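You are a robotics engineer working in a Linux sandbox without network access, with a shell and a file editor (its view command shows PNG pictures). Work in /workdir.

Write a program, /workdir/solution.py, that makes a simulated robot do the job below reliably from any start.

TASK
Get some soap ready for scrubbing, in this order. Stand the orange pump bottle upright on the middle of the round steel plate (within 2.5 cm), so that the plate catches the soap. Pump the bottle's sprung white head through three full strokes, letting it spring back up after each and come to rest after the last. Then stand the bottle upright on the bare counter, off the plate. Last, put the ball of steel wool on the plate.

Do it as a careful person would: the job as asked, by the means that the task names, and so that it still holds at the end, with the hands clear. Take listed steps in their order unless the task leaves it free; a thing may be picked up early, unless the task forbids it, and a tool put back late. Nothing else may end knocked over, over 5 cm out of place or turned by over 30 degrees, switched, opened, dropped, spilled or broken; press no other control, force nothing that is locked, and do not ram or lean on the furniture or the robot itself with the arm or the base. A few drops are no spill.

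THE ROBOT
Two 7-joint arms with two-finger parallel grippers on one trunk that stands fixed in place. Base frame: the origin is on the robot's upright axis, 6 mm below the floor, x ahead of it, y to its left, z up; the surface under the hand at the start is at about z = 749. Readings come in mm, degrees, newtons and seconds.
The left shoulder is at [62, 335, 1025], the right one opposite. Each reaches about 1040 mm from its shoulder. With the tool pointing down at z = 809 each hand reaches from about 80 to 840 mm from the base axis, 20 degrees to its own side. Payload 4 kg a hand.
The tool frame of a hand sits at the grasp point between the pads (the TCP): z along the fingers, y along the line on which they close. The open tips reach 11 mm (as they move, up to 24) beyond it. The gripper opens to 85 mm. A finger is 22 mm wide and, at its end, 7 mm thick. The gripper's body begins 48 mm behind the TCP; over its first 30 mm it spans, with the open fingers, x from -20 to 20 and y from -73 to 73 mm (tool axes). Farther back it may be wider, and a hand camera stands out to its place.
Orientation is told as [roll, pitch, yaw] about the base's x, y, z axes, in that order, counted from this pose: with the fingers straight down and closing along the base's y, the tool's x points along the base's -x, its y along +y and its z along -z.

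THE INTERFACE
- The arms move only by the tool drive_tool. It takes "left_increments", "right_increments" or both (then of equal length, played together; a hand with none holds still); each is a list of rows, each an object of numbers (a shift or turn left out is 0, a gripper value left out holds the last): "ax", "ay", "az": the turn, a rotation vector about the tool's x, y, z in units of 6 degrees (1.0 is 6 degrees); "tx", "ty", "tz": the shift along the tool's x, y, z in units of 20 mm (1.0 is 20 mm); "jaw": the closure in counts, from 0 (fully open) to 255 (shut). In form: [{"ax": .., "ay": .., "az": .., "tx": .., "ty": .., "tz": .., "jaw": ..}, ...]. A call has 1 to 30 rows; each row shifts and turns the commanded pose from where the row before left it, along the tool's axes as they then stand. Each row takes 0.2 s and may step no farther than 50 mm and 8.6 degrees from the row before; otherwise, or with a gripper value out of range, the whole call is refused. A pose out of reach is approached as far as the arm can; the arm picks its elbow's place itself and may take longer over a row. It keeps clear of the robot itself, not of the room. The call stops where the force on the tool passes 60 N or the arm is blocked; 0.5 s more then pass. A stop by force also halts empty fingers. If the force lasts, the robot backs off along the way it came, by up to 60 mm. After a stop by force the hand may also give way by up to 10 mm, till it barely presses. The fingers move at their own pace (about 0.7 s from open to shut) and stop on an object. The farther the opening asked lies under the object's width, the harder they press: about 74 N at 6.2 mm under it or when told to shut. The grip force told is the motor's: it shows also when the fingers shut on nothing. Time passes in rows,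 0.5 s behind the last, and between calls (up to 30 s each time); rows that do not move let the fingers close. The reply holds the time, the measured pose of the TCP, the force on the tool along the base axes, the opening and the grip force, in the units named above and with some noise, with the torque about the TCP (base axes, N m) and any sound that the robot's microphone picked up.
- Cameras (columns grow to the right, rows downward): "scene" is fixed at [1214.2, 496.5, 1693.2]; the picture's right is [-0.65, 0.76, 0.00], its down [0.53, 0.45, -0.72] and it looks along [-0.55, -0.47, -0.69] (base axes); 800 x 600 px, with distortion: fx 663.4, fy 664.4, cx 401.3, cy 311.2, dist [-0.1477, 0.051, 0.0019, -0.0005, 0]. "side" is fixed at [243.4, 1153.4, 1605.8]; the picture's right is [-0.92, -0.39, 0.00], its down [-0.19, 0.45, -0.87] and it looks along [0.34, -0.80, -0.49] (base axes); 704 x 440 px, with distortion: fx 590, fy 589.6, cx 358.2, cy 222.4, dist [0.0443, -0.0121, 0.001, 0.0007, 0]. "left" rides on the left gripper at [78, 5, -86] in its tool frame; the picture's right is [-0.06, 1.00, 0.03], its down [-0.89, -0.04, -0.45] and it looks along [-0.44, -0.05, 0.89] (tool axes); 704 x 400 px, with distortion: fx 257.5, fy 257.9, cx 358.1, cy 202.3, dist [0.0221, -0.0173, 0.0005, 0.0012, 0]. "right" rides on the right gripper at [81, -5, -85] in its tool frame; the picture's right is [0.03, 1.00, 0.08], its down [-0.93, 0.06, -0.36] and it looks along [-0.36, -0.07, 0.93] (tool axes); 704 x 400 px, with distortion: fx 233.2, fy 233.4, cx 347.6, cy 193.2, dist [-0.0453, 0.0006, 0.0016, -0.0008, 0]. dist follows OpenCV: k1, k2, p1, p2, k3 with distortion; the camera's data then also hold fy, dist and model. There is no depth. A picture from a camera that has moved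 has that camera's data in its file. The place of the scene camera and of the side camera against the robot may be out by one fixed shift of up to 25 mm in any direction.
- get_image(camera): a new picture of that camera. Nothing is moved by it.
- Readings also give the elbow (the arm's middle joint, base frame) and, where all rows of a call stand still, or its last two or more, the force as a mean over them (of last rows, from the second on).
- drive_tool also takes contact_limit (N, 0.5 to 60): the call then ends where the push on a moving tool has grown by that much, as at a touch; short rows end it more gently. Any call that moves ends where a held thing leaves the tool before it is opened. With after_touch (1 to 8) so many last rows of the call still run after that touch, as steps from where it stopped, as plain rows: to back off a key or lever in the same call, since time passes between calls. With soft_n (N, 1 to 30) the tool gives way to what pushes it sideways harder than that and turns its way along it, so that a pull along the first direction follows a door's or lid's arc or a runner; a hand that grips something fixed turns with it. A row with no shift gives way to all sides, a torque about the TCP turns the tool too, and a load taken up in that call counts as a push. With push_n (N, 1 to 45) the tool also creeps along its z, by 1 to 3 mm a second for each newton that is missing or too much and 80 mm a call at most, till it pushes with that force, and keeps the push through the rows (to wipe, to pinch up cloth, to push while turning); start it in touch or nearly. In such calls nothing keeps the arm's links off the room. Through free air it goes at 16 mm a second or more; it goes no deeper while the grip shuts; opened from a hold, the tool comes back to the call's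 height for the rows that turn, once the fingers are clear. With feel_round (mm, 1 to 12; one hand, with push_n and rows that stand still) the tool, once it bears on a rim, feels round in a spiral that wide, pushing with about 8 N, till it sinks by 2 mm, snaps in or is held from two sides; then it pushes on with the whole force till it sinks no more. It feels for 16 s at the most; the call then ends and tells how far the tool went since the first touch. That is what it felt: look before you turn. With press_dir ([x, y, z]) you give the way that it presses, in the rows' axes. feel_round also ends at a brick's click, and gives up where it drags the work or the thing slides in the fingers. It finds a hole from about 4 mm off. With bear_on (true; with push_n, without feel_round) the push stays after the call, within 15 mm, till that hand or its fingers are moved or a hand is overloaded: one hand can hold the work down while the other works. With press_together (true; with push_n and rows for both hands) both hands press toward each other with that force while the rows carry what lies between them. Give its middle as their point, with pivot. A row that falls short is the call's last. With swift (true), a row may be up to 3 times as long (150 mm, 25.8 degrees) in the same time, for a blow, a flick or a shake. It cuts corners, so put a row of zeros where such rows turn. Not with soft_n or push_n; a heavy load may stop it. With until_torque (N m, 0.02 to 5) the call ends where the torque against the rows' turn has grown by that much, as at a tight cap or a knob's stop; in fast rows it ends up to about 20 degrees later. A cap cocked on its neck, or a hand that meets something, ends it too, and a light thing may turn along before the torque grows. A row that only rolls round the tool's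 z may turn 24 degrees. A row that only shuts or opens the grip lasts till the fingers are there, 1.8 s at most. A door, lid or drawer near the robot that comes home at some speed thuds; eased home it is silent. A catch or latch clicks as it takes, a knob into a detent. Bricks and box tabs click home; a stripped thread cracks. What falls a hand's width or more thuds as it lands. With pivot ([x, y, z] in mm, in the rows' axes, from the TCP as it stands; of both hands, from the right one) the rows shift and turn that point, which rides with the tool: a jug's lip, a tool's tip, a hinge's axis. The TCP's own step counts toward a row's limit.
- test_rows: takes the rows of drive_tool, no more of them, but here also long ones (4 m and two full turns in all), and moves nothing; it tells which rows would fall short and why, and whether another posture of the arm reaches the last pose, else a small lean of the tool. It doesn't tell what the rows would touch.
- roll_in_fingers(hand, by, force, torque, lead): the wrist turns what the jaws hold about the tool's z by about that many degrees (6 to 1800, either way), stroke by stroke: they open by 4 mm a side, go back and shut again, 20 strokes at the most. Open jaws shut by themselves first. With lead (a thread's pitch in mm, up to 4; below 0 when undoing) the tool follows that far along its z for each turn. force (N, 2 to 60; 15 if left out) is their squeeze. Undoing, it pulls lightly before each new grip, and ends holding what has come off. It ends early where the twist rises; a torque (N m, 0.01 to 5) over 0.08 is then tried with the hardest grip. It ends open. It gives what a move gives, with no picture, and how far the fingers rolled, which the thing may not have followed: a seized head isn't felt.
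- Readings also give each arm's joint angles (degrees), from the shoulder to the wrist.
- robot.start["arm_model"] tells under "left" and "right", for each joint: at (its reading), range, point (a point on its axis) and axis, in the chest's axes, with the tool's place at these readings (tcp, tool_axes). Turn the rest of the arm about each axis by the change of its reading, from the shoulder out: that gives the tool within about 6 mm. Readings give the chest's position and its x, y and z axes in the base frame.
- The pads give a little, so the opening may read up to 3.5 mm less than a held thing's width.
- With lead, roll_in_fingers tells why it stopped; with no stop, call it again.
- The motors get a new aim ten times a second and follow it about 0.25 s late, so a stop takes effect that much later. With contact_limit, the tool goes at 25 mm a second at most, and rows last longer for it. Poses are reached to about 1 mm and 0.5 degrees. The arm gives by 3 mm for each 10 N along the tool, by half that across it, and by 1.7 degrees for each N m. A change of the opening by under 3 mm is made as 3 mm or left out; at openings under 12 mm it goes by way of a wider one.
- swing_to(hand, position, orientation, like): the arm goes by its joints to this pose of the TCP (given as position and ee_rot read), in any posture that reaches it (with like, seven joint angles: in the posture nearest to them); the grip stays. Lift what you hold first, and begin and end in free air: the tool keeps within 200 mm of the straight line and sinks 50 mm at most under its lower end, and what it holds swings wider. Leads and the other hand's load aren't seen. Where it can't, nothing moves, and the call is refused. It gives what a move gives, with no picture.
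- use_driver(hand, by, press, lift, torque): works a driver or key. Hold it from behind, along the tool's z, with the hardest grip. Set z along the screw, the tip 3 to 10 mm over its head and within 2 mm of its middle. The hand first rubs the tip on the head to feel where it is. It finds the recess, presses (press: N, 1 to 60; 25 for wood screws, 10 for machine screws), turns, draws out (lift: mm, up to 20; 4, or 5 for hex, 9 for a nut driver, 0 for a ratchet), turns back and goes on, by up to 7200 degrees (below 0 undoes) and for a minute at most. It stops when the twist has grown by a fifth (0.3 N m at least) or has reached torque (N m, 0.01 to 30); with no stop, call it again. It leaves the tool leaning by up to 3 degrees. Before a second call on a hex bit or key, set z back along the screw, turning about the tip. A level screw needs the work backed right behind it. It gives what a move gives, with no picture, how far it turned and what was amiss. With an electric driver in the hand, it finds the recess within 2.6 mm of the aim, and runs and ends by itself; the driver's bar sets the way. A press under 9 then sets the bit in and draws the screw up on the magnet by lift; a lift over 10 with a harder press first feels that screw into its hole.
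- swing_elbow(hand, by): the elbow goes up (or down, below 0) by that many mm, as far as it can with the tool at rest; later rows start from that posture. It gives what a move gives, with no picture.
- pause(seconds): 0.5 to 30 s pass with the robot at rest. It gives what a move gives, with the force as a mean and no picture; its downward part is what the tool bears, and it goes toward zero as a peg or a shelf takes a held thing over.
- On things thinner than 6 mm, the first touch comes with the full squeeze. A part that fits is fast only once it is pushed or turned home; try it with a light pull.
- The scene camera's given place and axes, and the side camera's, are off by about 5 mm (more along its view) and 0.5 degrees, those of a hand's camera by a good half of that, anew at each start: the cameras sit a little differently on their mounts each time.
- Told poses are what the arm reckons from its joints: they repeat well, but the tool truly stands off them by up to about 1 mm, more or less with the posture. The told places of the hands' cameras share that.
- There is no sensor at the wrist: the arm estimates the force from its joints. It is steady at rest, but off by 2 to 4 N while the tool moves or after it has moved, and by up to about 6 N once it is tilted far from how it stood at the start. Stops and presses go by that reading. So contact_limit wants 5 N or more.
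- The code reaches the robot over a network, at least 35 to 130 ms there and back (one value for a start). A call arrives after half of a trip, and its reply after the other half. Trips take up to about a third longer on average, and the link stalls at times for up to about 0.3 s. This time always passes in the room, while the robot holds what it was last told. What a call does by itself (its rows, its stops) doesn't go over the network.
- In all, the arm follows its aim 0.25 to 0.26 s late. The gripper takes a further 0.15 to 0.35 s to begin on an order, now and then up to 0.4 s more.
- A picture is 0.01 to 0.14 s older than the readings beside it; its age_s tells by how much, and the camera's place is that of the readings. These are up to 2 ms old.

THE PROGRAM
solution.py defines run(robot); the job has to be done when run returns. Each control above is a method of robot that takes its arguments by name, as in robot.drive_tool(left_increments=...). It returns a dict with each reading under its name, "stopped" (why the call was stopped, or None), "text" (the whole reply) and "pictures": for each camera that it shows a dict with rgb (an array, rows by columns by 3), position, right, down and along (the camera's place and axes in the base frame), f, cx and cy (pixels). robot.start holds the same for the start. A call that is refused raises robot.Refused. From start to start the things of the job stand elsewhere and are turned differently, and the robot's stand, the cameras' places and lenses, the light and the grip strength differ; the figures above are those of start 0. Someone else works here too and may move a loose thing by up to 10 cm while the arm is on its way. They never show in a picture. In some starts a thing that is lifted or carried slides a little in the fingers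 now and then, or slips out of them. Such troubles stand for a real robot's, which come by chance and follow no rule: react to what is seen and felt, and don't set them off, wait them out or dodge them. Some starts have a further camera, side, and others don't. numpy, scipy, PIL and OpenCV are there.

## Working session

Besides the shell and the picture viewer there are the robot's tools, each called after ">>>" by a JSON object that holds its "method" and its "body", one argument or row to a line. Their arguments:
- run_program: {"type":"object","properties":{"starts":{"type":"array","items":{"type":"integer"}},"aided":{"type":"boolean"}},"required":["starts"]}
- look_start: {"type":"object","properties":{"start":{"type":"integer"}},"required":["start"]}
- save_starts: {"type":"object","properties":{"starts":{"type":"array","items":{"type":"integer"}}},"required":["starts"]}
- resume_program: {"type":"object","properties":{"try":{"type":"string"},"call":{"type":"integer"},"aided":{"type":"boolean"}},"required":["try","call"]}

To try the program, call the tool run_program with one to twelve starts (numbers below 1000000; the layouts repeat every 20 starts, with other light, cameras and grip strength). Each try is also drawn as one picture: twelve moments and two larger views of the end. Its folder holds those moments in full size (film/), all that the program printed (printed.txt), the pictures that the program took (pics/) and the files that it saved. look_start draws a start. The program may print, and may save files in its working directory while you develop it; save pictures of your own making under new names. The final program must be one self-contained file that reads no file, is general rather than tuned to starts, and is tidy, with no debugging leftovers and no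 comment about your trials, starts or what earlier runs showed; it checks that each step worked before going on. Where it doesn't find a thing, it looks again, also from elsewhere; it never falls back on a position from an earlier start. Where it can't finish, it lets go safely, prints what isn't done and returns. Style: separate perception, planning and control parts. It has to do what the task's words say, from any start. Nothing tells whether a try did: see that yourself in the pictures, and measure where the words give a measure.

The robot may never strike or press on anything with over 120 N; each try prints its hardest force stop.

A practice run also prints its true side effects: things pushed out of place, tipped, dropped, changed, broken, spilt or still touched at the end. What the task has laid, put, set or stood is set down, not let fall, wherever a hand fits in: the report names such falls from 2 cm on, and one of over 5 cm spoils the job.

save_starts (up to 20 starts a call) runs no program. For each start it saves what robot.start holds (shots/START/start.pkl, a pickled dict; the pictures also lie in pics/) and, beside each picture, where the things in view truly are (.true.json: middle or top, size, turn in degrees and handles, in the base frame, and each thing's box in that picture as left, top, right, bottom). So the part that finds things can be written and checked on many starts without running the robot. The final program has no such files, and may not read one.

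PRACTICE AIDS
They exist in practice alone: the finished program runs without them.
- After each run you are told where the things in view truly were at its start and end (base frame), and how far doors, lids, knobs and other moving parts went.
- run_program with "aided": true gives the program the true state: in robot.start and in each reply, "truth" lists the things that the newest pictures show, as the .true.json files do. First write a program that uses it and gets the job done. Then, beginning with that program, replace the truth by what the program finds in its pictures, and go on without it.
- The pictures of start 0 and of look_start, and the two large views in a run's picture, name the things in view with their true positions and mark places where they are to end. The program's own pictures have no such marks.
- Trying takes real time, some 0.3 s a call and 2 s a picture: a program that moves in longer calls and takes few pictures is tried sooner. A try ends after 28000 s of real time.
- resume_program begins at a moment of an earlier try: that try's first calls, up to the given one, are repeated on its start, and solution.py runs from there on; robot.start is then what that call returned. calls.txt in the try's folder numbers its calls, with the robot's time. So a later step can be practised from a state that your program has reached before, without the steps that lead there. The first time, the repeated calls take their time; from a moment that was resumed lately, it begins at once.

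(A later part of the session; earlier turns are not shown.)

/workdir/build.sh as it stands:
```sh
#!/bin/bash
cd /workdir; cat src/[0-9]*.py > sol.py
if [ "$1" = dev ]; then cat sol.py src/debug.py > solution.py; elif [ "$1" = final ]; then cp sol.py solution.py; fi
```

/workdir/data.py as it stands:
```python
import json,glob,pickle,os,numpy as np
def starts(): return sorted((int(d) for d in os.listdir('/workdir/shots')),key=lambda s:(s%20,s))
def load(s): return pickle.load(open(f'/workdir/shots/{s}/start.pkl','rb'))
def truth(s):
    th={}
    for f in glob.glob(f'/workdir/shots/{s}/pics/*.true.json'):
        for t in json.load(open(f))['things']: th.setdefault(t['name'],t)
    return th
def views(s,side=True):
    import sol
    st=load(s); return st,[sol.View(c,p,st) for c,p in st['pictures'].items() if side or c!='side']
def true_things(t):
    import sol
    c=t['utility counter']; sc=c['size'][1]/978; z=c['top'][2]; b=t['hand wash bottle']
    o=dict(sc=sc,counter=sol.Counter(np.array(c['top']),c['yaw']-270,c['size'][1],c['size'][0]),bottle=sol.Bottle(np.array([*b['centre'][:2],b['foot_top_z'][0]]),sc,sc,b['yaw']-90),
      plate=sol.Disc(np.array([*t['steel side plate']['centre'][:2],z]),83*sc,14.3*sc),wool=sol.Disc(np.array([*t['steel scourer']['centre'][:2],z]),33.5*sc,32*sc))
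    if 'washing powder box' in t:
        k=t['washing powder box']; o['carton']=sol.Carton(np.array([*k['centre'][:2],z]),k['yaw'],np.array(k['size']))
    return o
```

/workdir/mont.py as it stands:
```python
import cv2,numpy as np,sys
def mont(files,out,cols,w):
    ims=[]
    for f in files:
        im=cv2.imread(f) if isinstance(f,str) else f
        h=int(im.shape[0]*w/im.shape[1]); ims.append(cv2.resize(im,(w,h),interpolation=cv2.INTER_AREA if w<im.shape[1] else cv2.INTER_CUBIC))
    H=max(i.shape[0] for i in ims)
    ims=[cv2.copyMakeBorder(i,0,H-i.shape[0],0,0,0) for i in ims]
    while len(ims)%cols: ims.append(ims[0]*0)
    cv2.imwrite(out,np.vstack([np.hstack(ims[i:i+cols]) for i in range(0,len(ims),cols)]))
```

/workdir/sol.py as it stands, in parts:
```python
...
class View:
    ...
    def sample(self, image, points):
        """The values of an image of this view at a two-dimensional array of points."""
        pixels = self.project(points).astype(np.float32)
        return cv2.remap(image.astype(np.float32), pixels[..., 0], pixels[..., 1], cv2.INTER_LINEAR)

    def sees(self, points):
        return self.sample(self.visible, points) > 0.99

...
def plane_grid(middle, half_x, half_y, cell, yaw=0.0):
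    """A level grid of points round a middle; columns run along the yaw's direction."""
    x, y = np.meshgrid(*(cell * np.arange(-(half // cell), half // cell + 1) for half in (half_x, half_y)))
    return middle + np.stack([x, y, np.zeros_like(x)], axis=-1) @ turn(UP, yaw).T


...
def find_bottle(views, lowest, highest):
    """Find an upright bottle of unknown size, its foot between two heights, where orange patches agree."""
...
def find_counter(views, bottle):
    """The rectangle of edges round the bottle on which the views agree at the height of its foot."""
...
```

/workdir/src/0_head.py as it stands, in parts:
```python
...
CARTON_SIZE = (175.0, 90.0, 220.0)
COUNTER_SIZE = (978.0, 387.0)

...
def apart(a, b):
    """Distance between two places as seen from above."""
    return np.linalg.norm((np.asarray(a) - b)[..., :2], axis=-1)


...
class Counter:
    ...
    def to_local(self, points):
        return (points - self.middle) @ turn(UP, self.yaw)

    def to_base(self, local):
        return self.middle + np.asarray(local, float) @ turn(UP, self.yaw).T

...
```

View /workdir/m1.png

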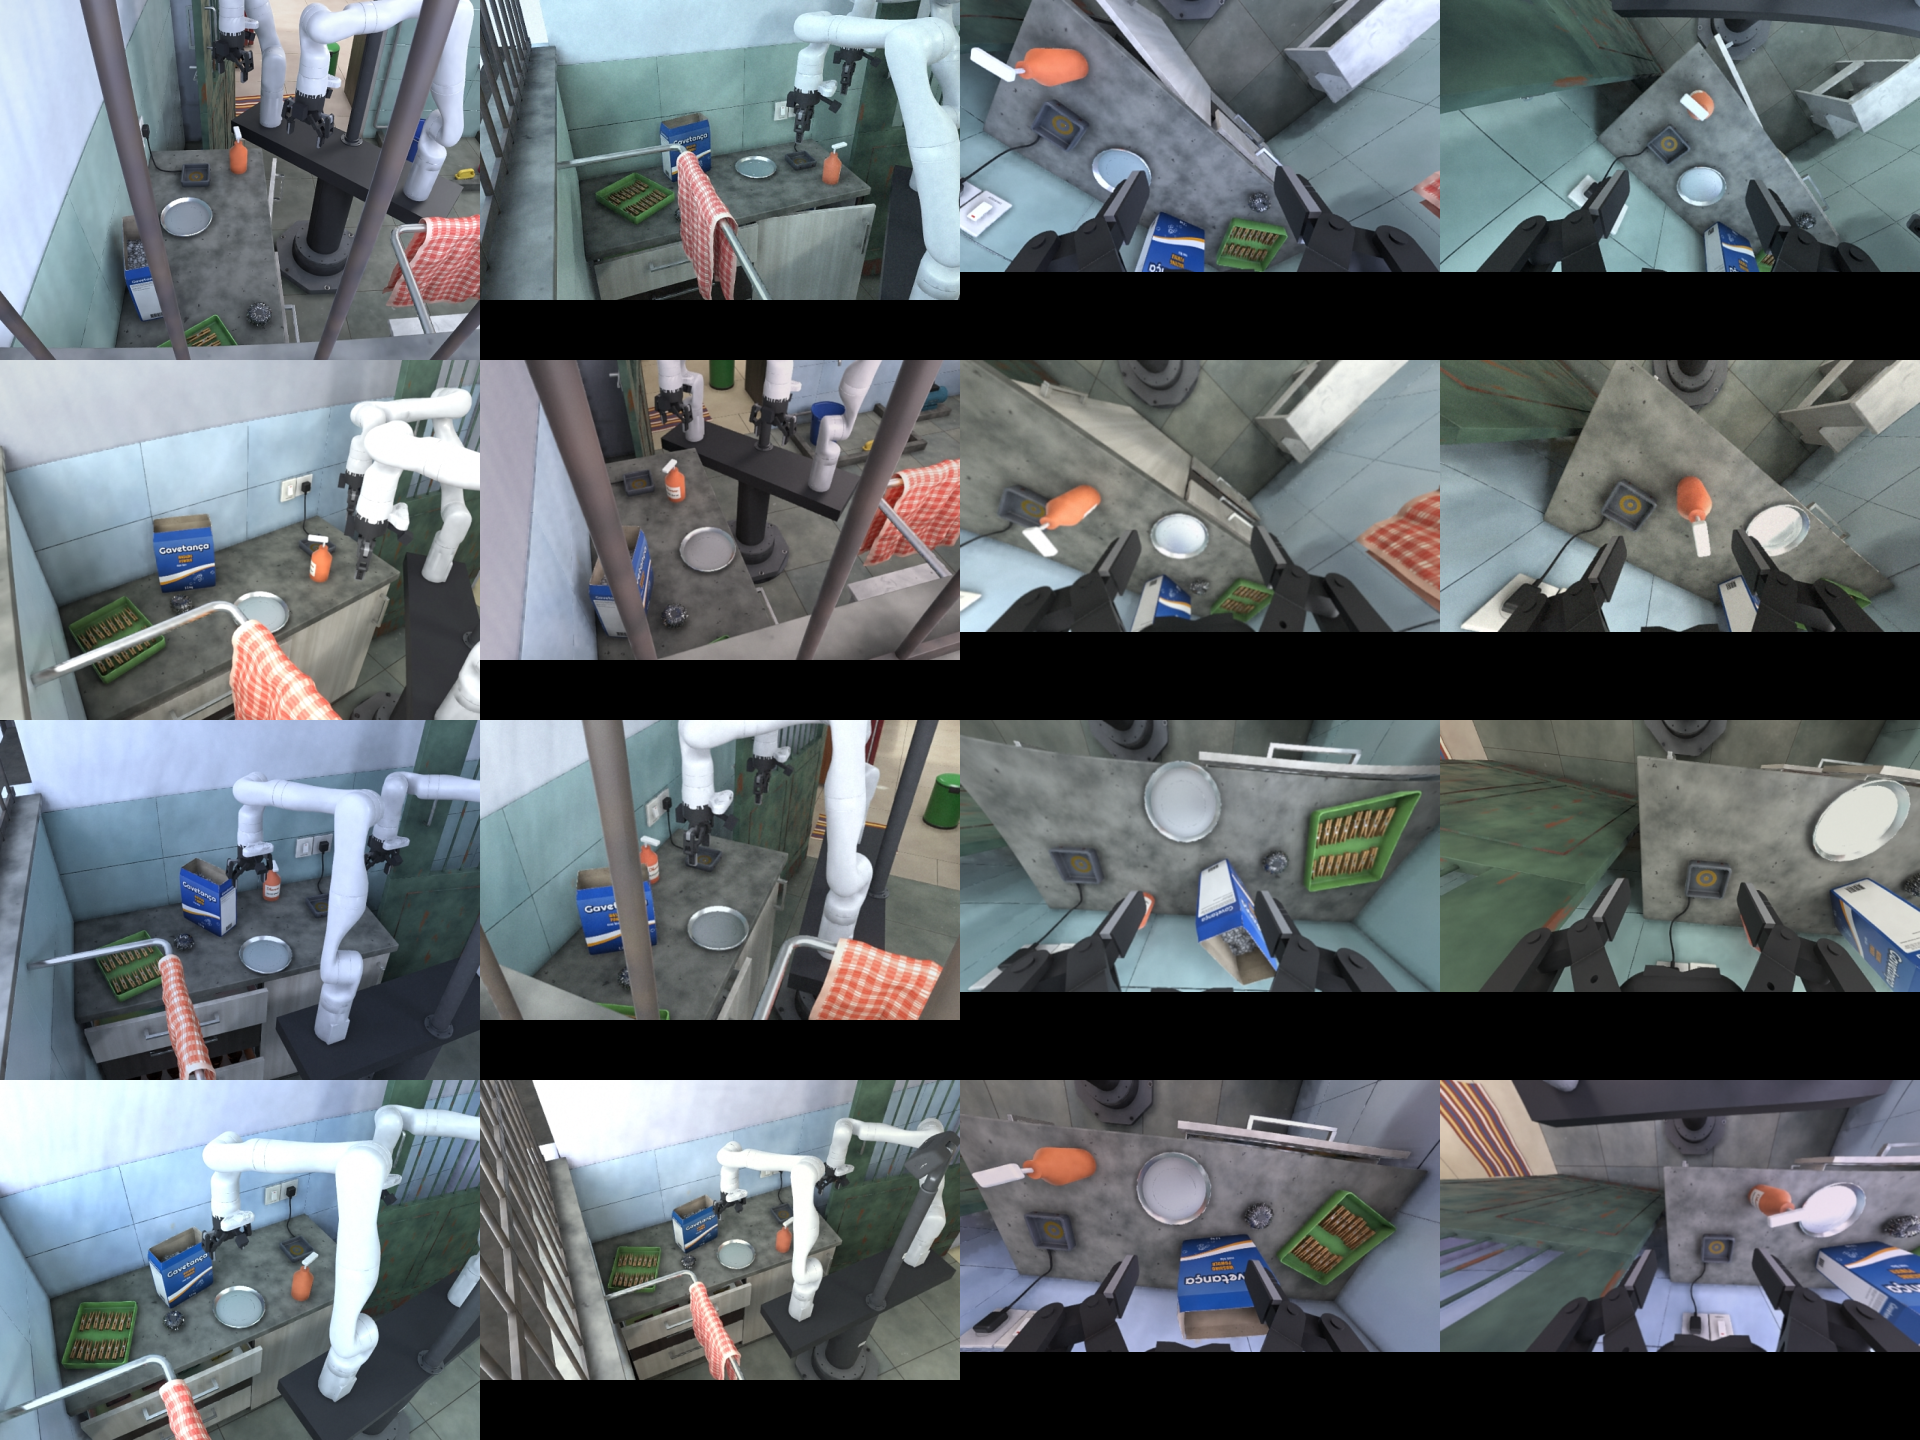

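```bash
cd /workdir && cat >> data.py <<'E'
def full_truth(s):
    return {**truth(s%20),**truth(s%20+20),**truth(s%20+5040),**(truth(s) if os.path.isdir(f'/workdir/shots/{s}') else {})}
E
./build.sh; python -c "
from data import *; import sol
np.set_printoptions(precision=0,suppress=True,linewidth=200)
for s in range(20):
    t=full_truth(s); T=true_things(t); c=T['counter']; L=lambda p:c.to_local(np.array(p,float))[:2].astype(int)
    d=lambda p:(int(sol.apart(p,np.array([62,335,0]))),int(sol.apart(p,np.array([62,-335,0]))))
    b=T['bottle']; rh=[L(load(k)['right_position'])/T['sc'] for k in(s,s+20,s+5040)]
    print(s,'%.2f'%T['sc'],int(c.middle[2]),int(c.yaw),'B',L(b.foot),d(b.foot),int((b.nozzle-c.yaw)%360),'P',L(T['plate'].foot),d(T['plate'].foot),'W',L(T['wool'].foot),d(T['wool'].foot)[0],'K',L(T['carton'].foot) if 'carton' in T else None,'bolt',(L(t['yard door bolt']['centre'])/T['sc']).astype(int) if 'yard door bolt' in t else None,'RH',np.max(rh,0))
st=load(0); print(st['arm_model']['left'])
"
```

```text
0 1.00 749 -137 B [ 395 -117] (649, 342) 8 P [158  60] (814, 634) W [-199 -149] 749 K None bolt [661  29] RH [427. -11.]
1 1.15 767 -137 B [235 -88] (700, 513) 295 P [175 154] (946, 696) W [-159    6] 893 K None bolt [662  27] RH [359.  26.]
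2 1.14 859 -131 B [162  76] (791, 671) 56 P [ 34 -88] (654, 726) W [-143 -114] 705 K None bolt [661  34] RH [648. 174.]
3 1.14 875 -96 B [268  19] (557, 723) 285 P [  83 -124] (405, 802) W [-138 -183] 446 K [-81 124] bolt [662  33] RH [756. -83.]
4 1.01 763 -130 B [123  61] (767, 685) 72 P [  78 -120] (595, 661) W [-169  -74] 732 K None bolt [662  28] RH [375. -90.]
5 1.02 692 -134 B [ 443 -173] (605, 249) 279 P [ -11 -110] (648, 705) W [-158  -29] 781 K None bolt [661  24] RH [347.  -8.]
6 1.12 813 -130 B [288 -89] (616, 511) 137 P [  -2 -133] (625, 780) W [-213   25] 866 K None bolt [662  28] RH [ 373. -106.]
7 1.05 724 -128 B [ 355 -128] (596, 395) 318 P [153  85] (788, 676) W [ -14 -140] 596 K None bolt [662  25] RH [409.  -4.]
8 1.03 762 -137 B [ 447 -106] (656, 326) 154 P [143  90] (844, 687) W [ -13 -126] 683 K None bolt [661  34] RH [443.  27.]
9 1.11 776 -94 B [219 176] (654, 866) 263 P [  80 -147] (340, 809) W [-187  -12] 586 K [-63  97] bolt [662  29] RH [ 424. -126.]
10 1.13 868 -133 B [ 185 -150] (656, 543) 121 P [ -7 -88] (747, 745) W [-213   32] 936 K None bolt None RH [ 346. -173.]
11 1.03 715 -131 B [189 -28] (678, 598) 224 P [-16 -38] (712, 789) W [-161  -22] 789 K None bolt [661  26] RH [313. -27.]
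12 1.15 770 -132 B [ 276 -188] (658, 505) 21 P [  24 -157] (721, 751) W [-121 -194] 744 K None bolt [661  26] RH [ 352. -195.]
13 1.03 708 -131 B [ 470 -117] (626, 324) 303 P [106 -64] (658, 683) W [-104  -48] 748 K None bolt [662  26] RH [437.   2.]
14 1.13 753 -94 B [ 278 -157] (363, 632) 19 P [  44 -114] (409, 863) W [-189  -75] 558 K [-97  60] bolt [662  35] RH [ 420. -149.]
15 1.00 660 -135 B [185  67] (786, 660) 173 P [  57 -111] (645, 724) W [-161 -149] 724 K [-95  40] bolt [662  36] RH [382.  71.]
16 1.01 769 -134 B [239 -38] (737, 579) 290 P [ 81 -16] (782, 731) W [-169  -57] 841 K None bolt [661  35] RH [424. -58.]
17 1.14 771 -128 B [384 -96] (672, 463) 62 P [  88 -136] (639, 719) W [-156 -180] 703 K None bolt [662  26] RH [ 405. -140.]
18 1.01 752 -138 B [ 207 -144] (652, 495) 223 P [116  52] (856, 662) W [-72 -32] 821 K None bolt [662  27] RH [392. -54.]
19 1.02 697 -139 B [449 -80] (740, 298) 347 P [  52 -109] (701, 640) W [-115    3] 863 K None bolt [662  24] RH [409.  52.]
{'at': [22.92, 23.45, -16.76, 71.96, 6.6, 85.43, 141.1], 'range': [[-175.0, 175.0], [-126.0, 126.0], [-175.0, 175.0], [2.0, 145.0], [-175.0, 175.0], [-117.0, 117.0], [-175.0, 175.0]], 'point': [[60.0, 330.0, -128.4], [62.1, 334.9, 0.0], [141.7, 308.2, 193.0], [214.8, 270.6, 386.7], [372.7, 135.2, 371.2], [454.8, 68.8, 362.9], [454.8, 68.5, 195.5]], 'axis': [[0.0, 0.0, -1.0], [0.3895, 0.921, 0.0], [0.3665, -0.155, 0.9174], [0.6166, 0.7789, -0.1147], [0.776, -0.6258, -0.0781], [0.6277, 0.7784, -0.0002], [0.0011, -0.0011, -1.0]], 'slides': [False, False, False, False, False, False, False], 'tcp': [455.0, 68.3, 53.4], 'tool_axes': [[-1.0, -0.0003, -0.0011], [-0.0003, 1.0, -0.0011], [0.0011, -0.0011, -1.0]]}
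```

```bash
cd /workdir && cat > t_cnt.py <<'E'
from data import *; import sol,sys,cv2
from mont import mont
ims=[]
for s in map(int,sys.argv[1:]):
    st,V=views(s); T=true_things(full_truth(s)); c=T['counter']; f=sol.find_counter(V,T['bottle'])
    g=sol.plane_grid(c.middle,750,400,2.5,c.yaw)
    for v in V:
        im=np.ascontiguousarray((v.sample(v.rgb,g)*v.sees(g)[...,None]).astype(np.uint8)[...,::-1])
        for k,col in((c,(0,255,0)),(f,(0,0,255))):
            P=c.to_local(k.to_base([(a*k.length/2,b*k.depth/2,0) for a,b in((1,1),(1,-1),(-1,-1),(-1,1))]))[:,:2]/2.5+(300,160)
            for p in P: cv2.drawMarker(im,tuple(map(int,p)),col,0,14,1)
        ims.append(im[::-1])
mont(ims,'m1.png',4,480)
E
python t_cnt.py 0 6 14 2
```

```text
(no output)
```

View /workdir/m1.png

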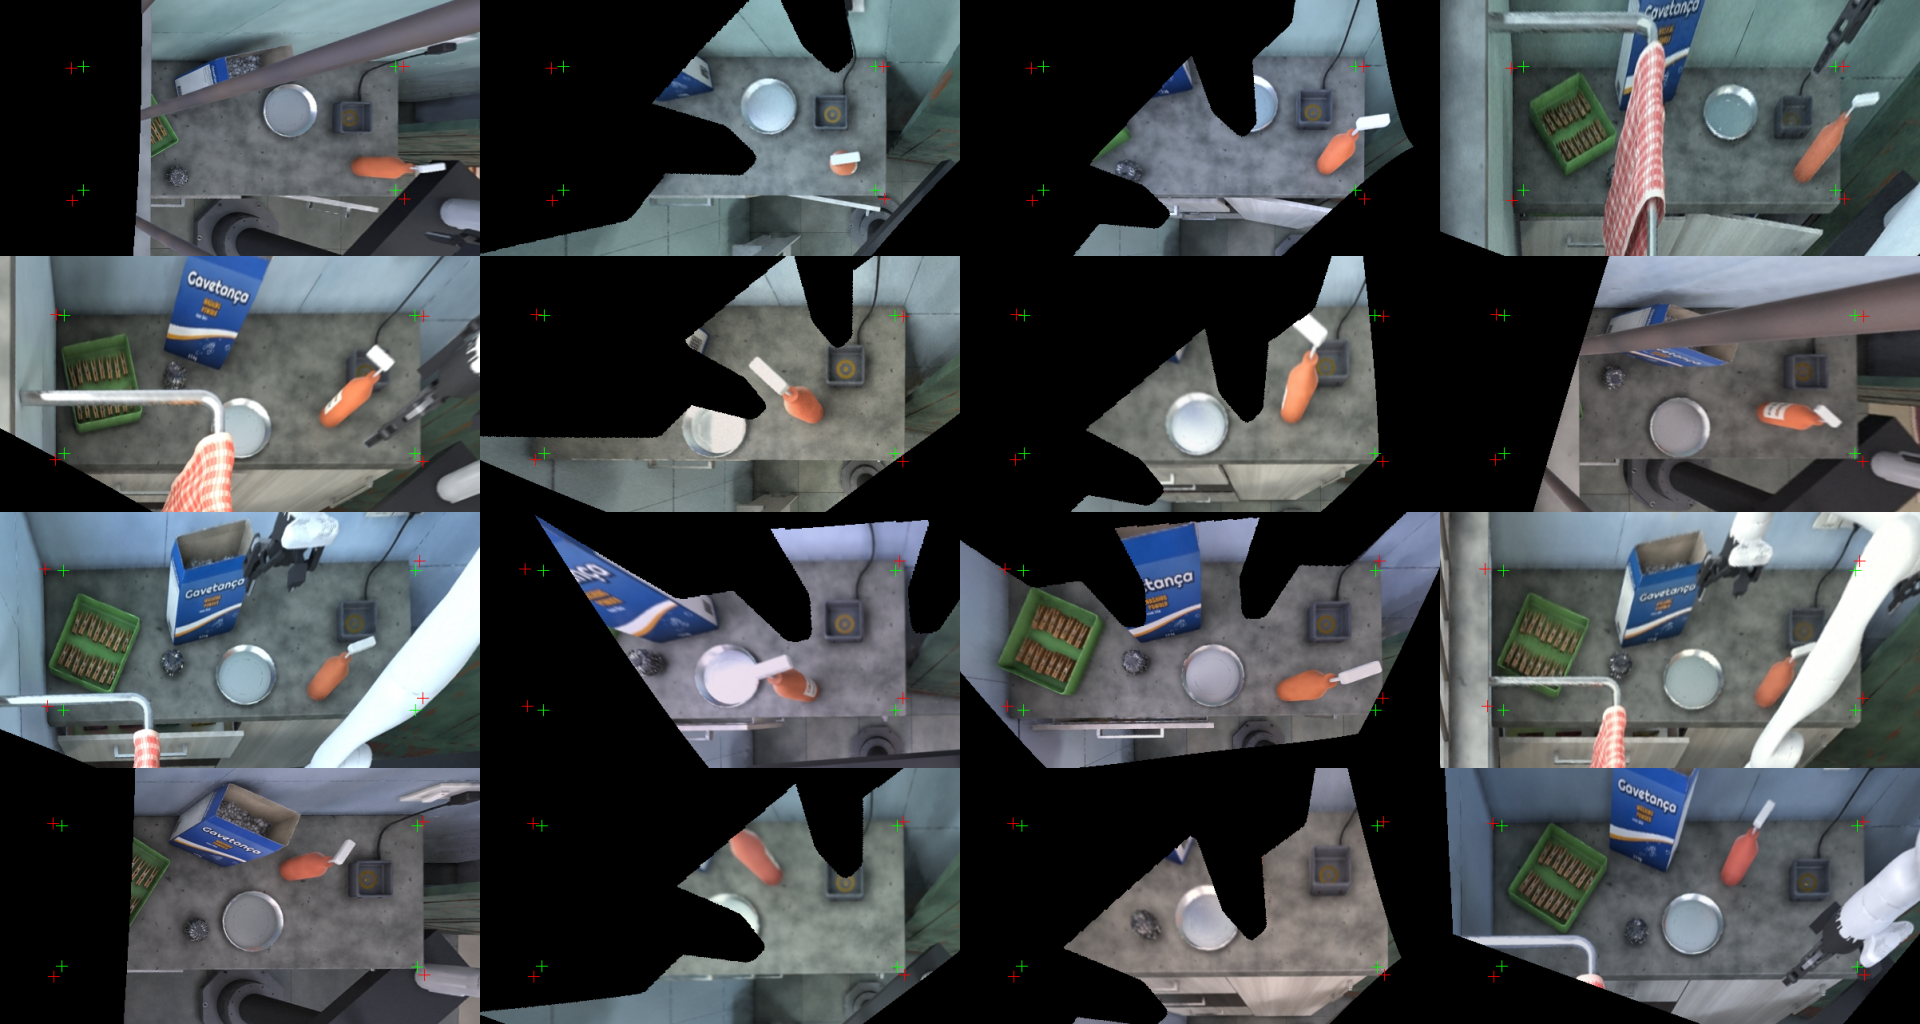

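```bash
cd /workdir && sed -i 's/COUNTER_SIZE = (978.0, 387.0)/COUNTER_SIZE = (1022.0, 431.0)/' src/0_head.py && sed -i "s/c\['size'\]\[1\],c\['size'\]\[0\])/1022*sc,431*sc)/" data.py && ./build.sh && cat > t_c.py <<'E'
from data import *; import sol,time,sys
from multiprocessing import Pool
def f(s):
    st,V=views(s,s%3>0); T=true_things(full_truth(s)); z=min(st['left_position'][2],st['right_position'][2]); N=np.nan
    b=sol.find_bottle(V,z-520,z-150)
    if b is None or abs(b.foot[2]-T['bottle'].foot[2])>30: b=T['bottle']
    c=sol.find_counter(V,b); tc=T['counter']
    m=tc.to_local(c.middle); return [c.yaw-tc.yaw,m[0]-(c.length-tc.length)/2,m[0]+(c.length-tc.length)/2,m[1]-(c.depth-tc.depth)/2,m[1]+(c.depth-tc.depth)/2,m[2],100*(b.scale-T['sc'])]
np.set_printoptions(precision=0,suppress=True,linewidth=200)
t=time.time(); E=np.array(Pool(2).map(f,starts())); print(time.time()-t,'yaw l r f b z s'); print(np.nanpercentile(E,[0,10,50,90,100],axis=0))
for s,e in zip(starts(),E):
    if np.abs(e[2:5]).max()>22: print(s,e)
E
export OMP_NUM_THREADS=1; python t_c.py
```

```text
22.44771146774292 yaw l r f b z s
[[ -1. -53.  -2. -18. -38. -23.  -5.]
 [ -1. -24.   1. -11. -18. -14.  -4.]
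 [ -0.  -7.   7.  -0.   1.  -2.  -1.]
 [  1.  85.  11.   6.  16.   3.   2.]
 [  1. 239. 191.  11.  22.   8.   4.]]
3 [  1. -53.  45.   0.  13. -22.   4.]
28 [  1. 239. 191.   1.  17. -10.   0.]
5049 [ -0.  12.   4. -18. -38.   0.   0.]
16 [ -0.  57.  -1. -13. -26.   2.  -4.]
```

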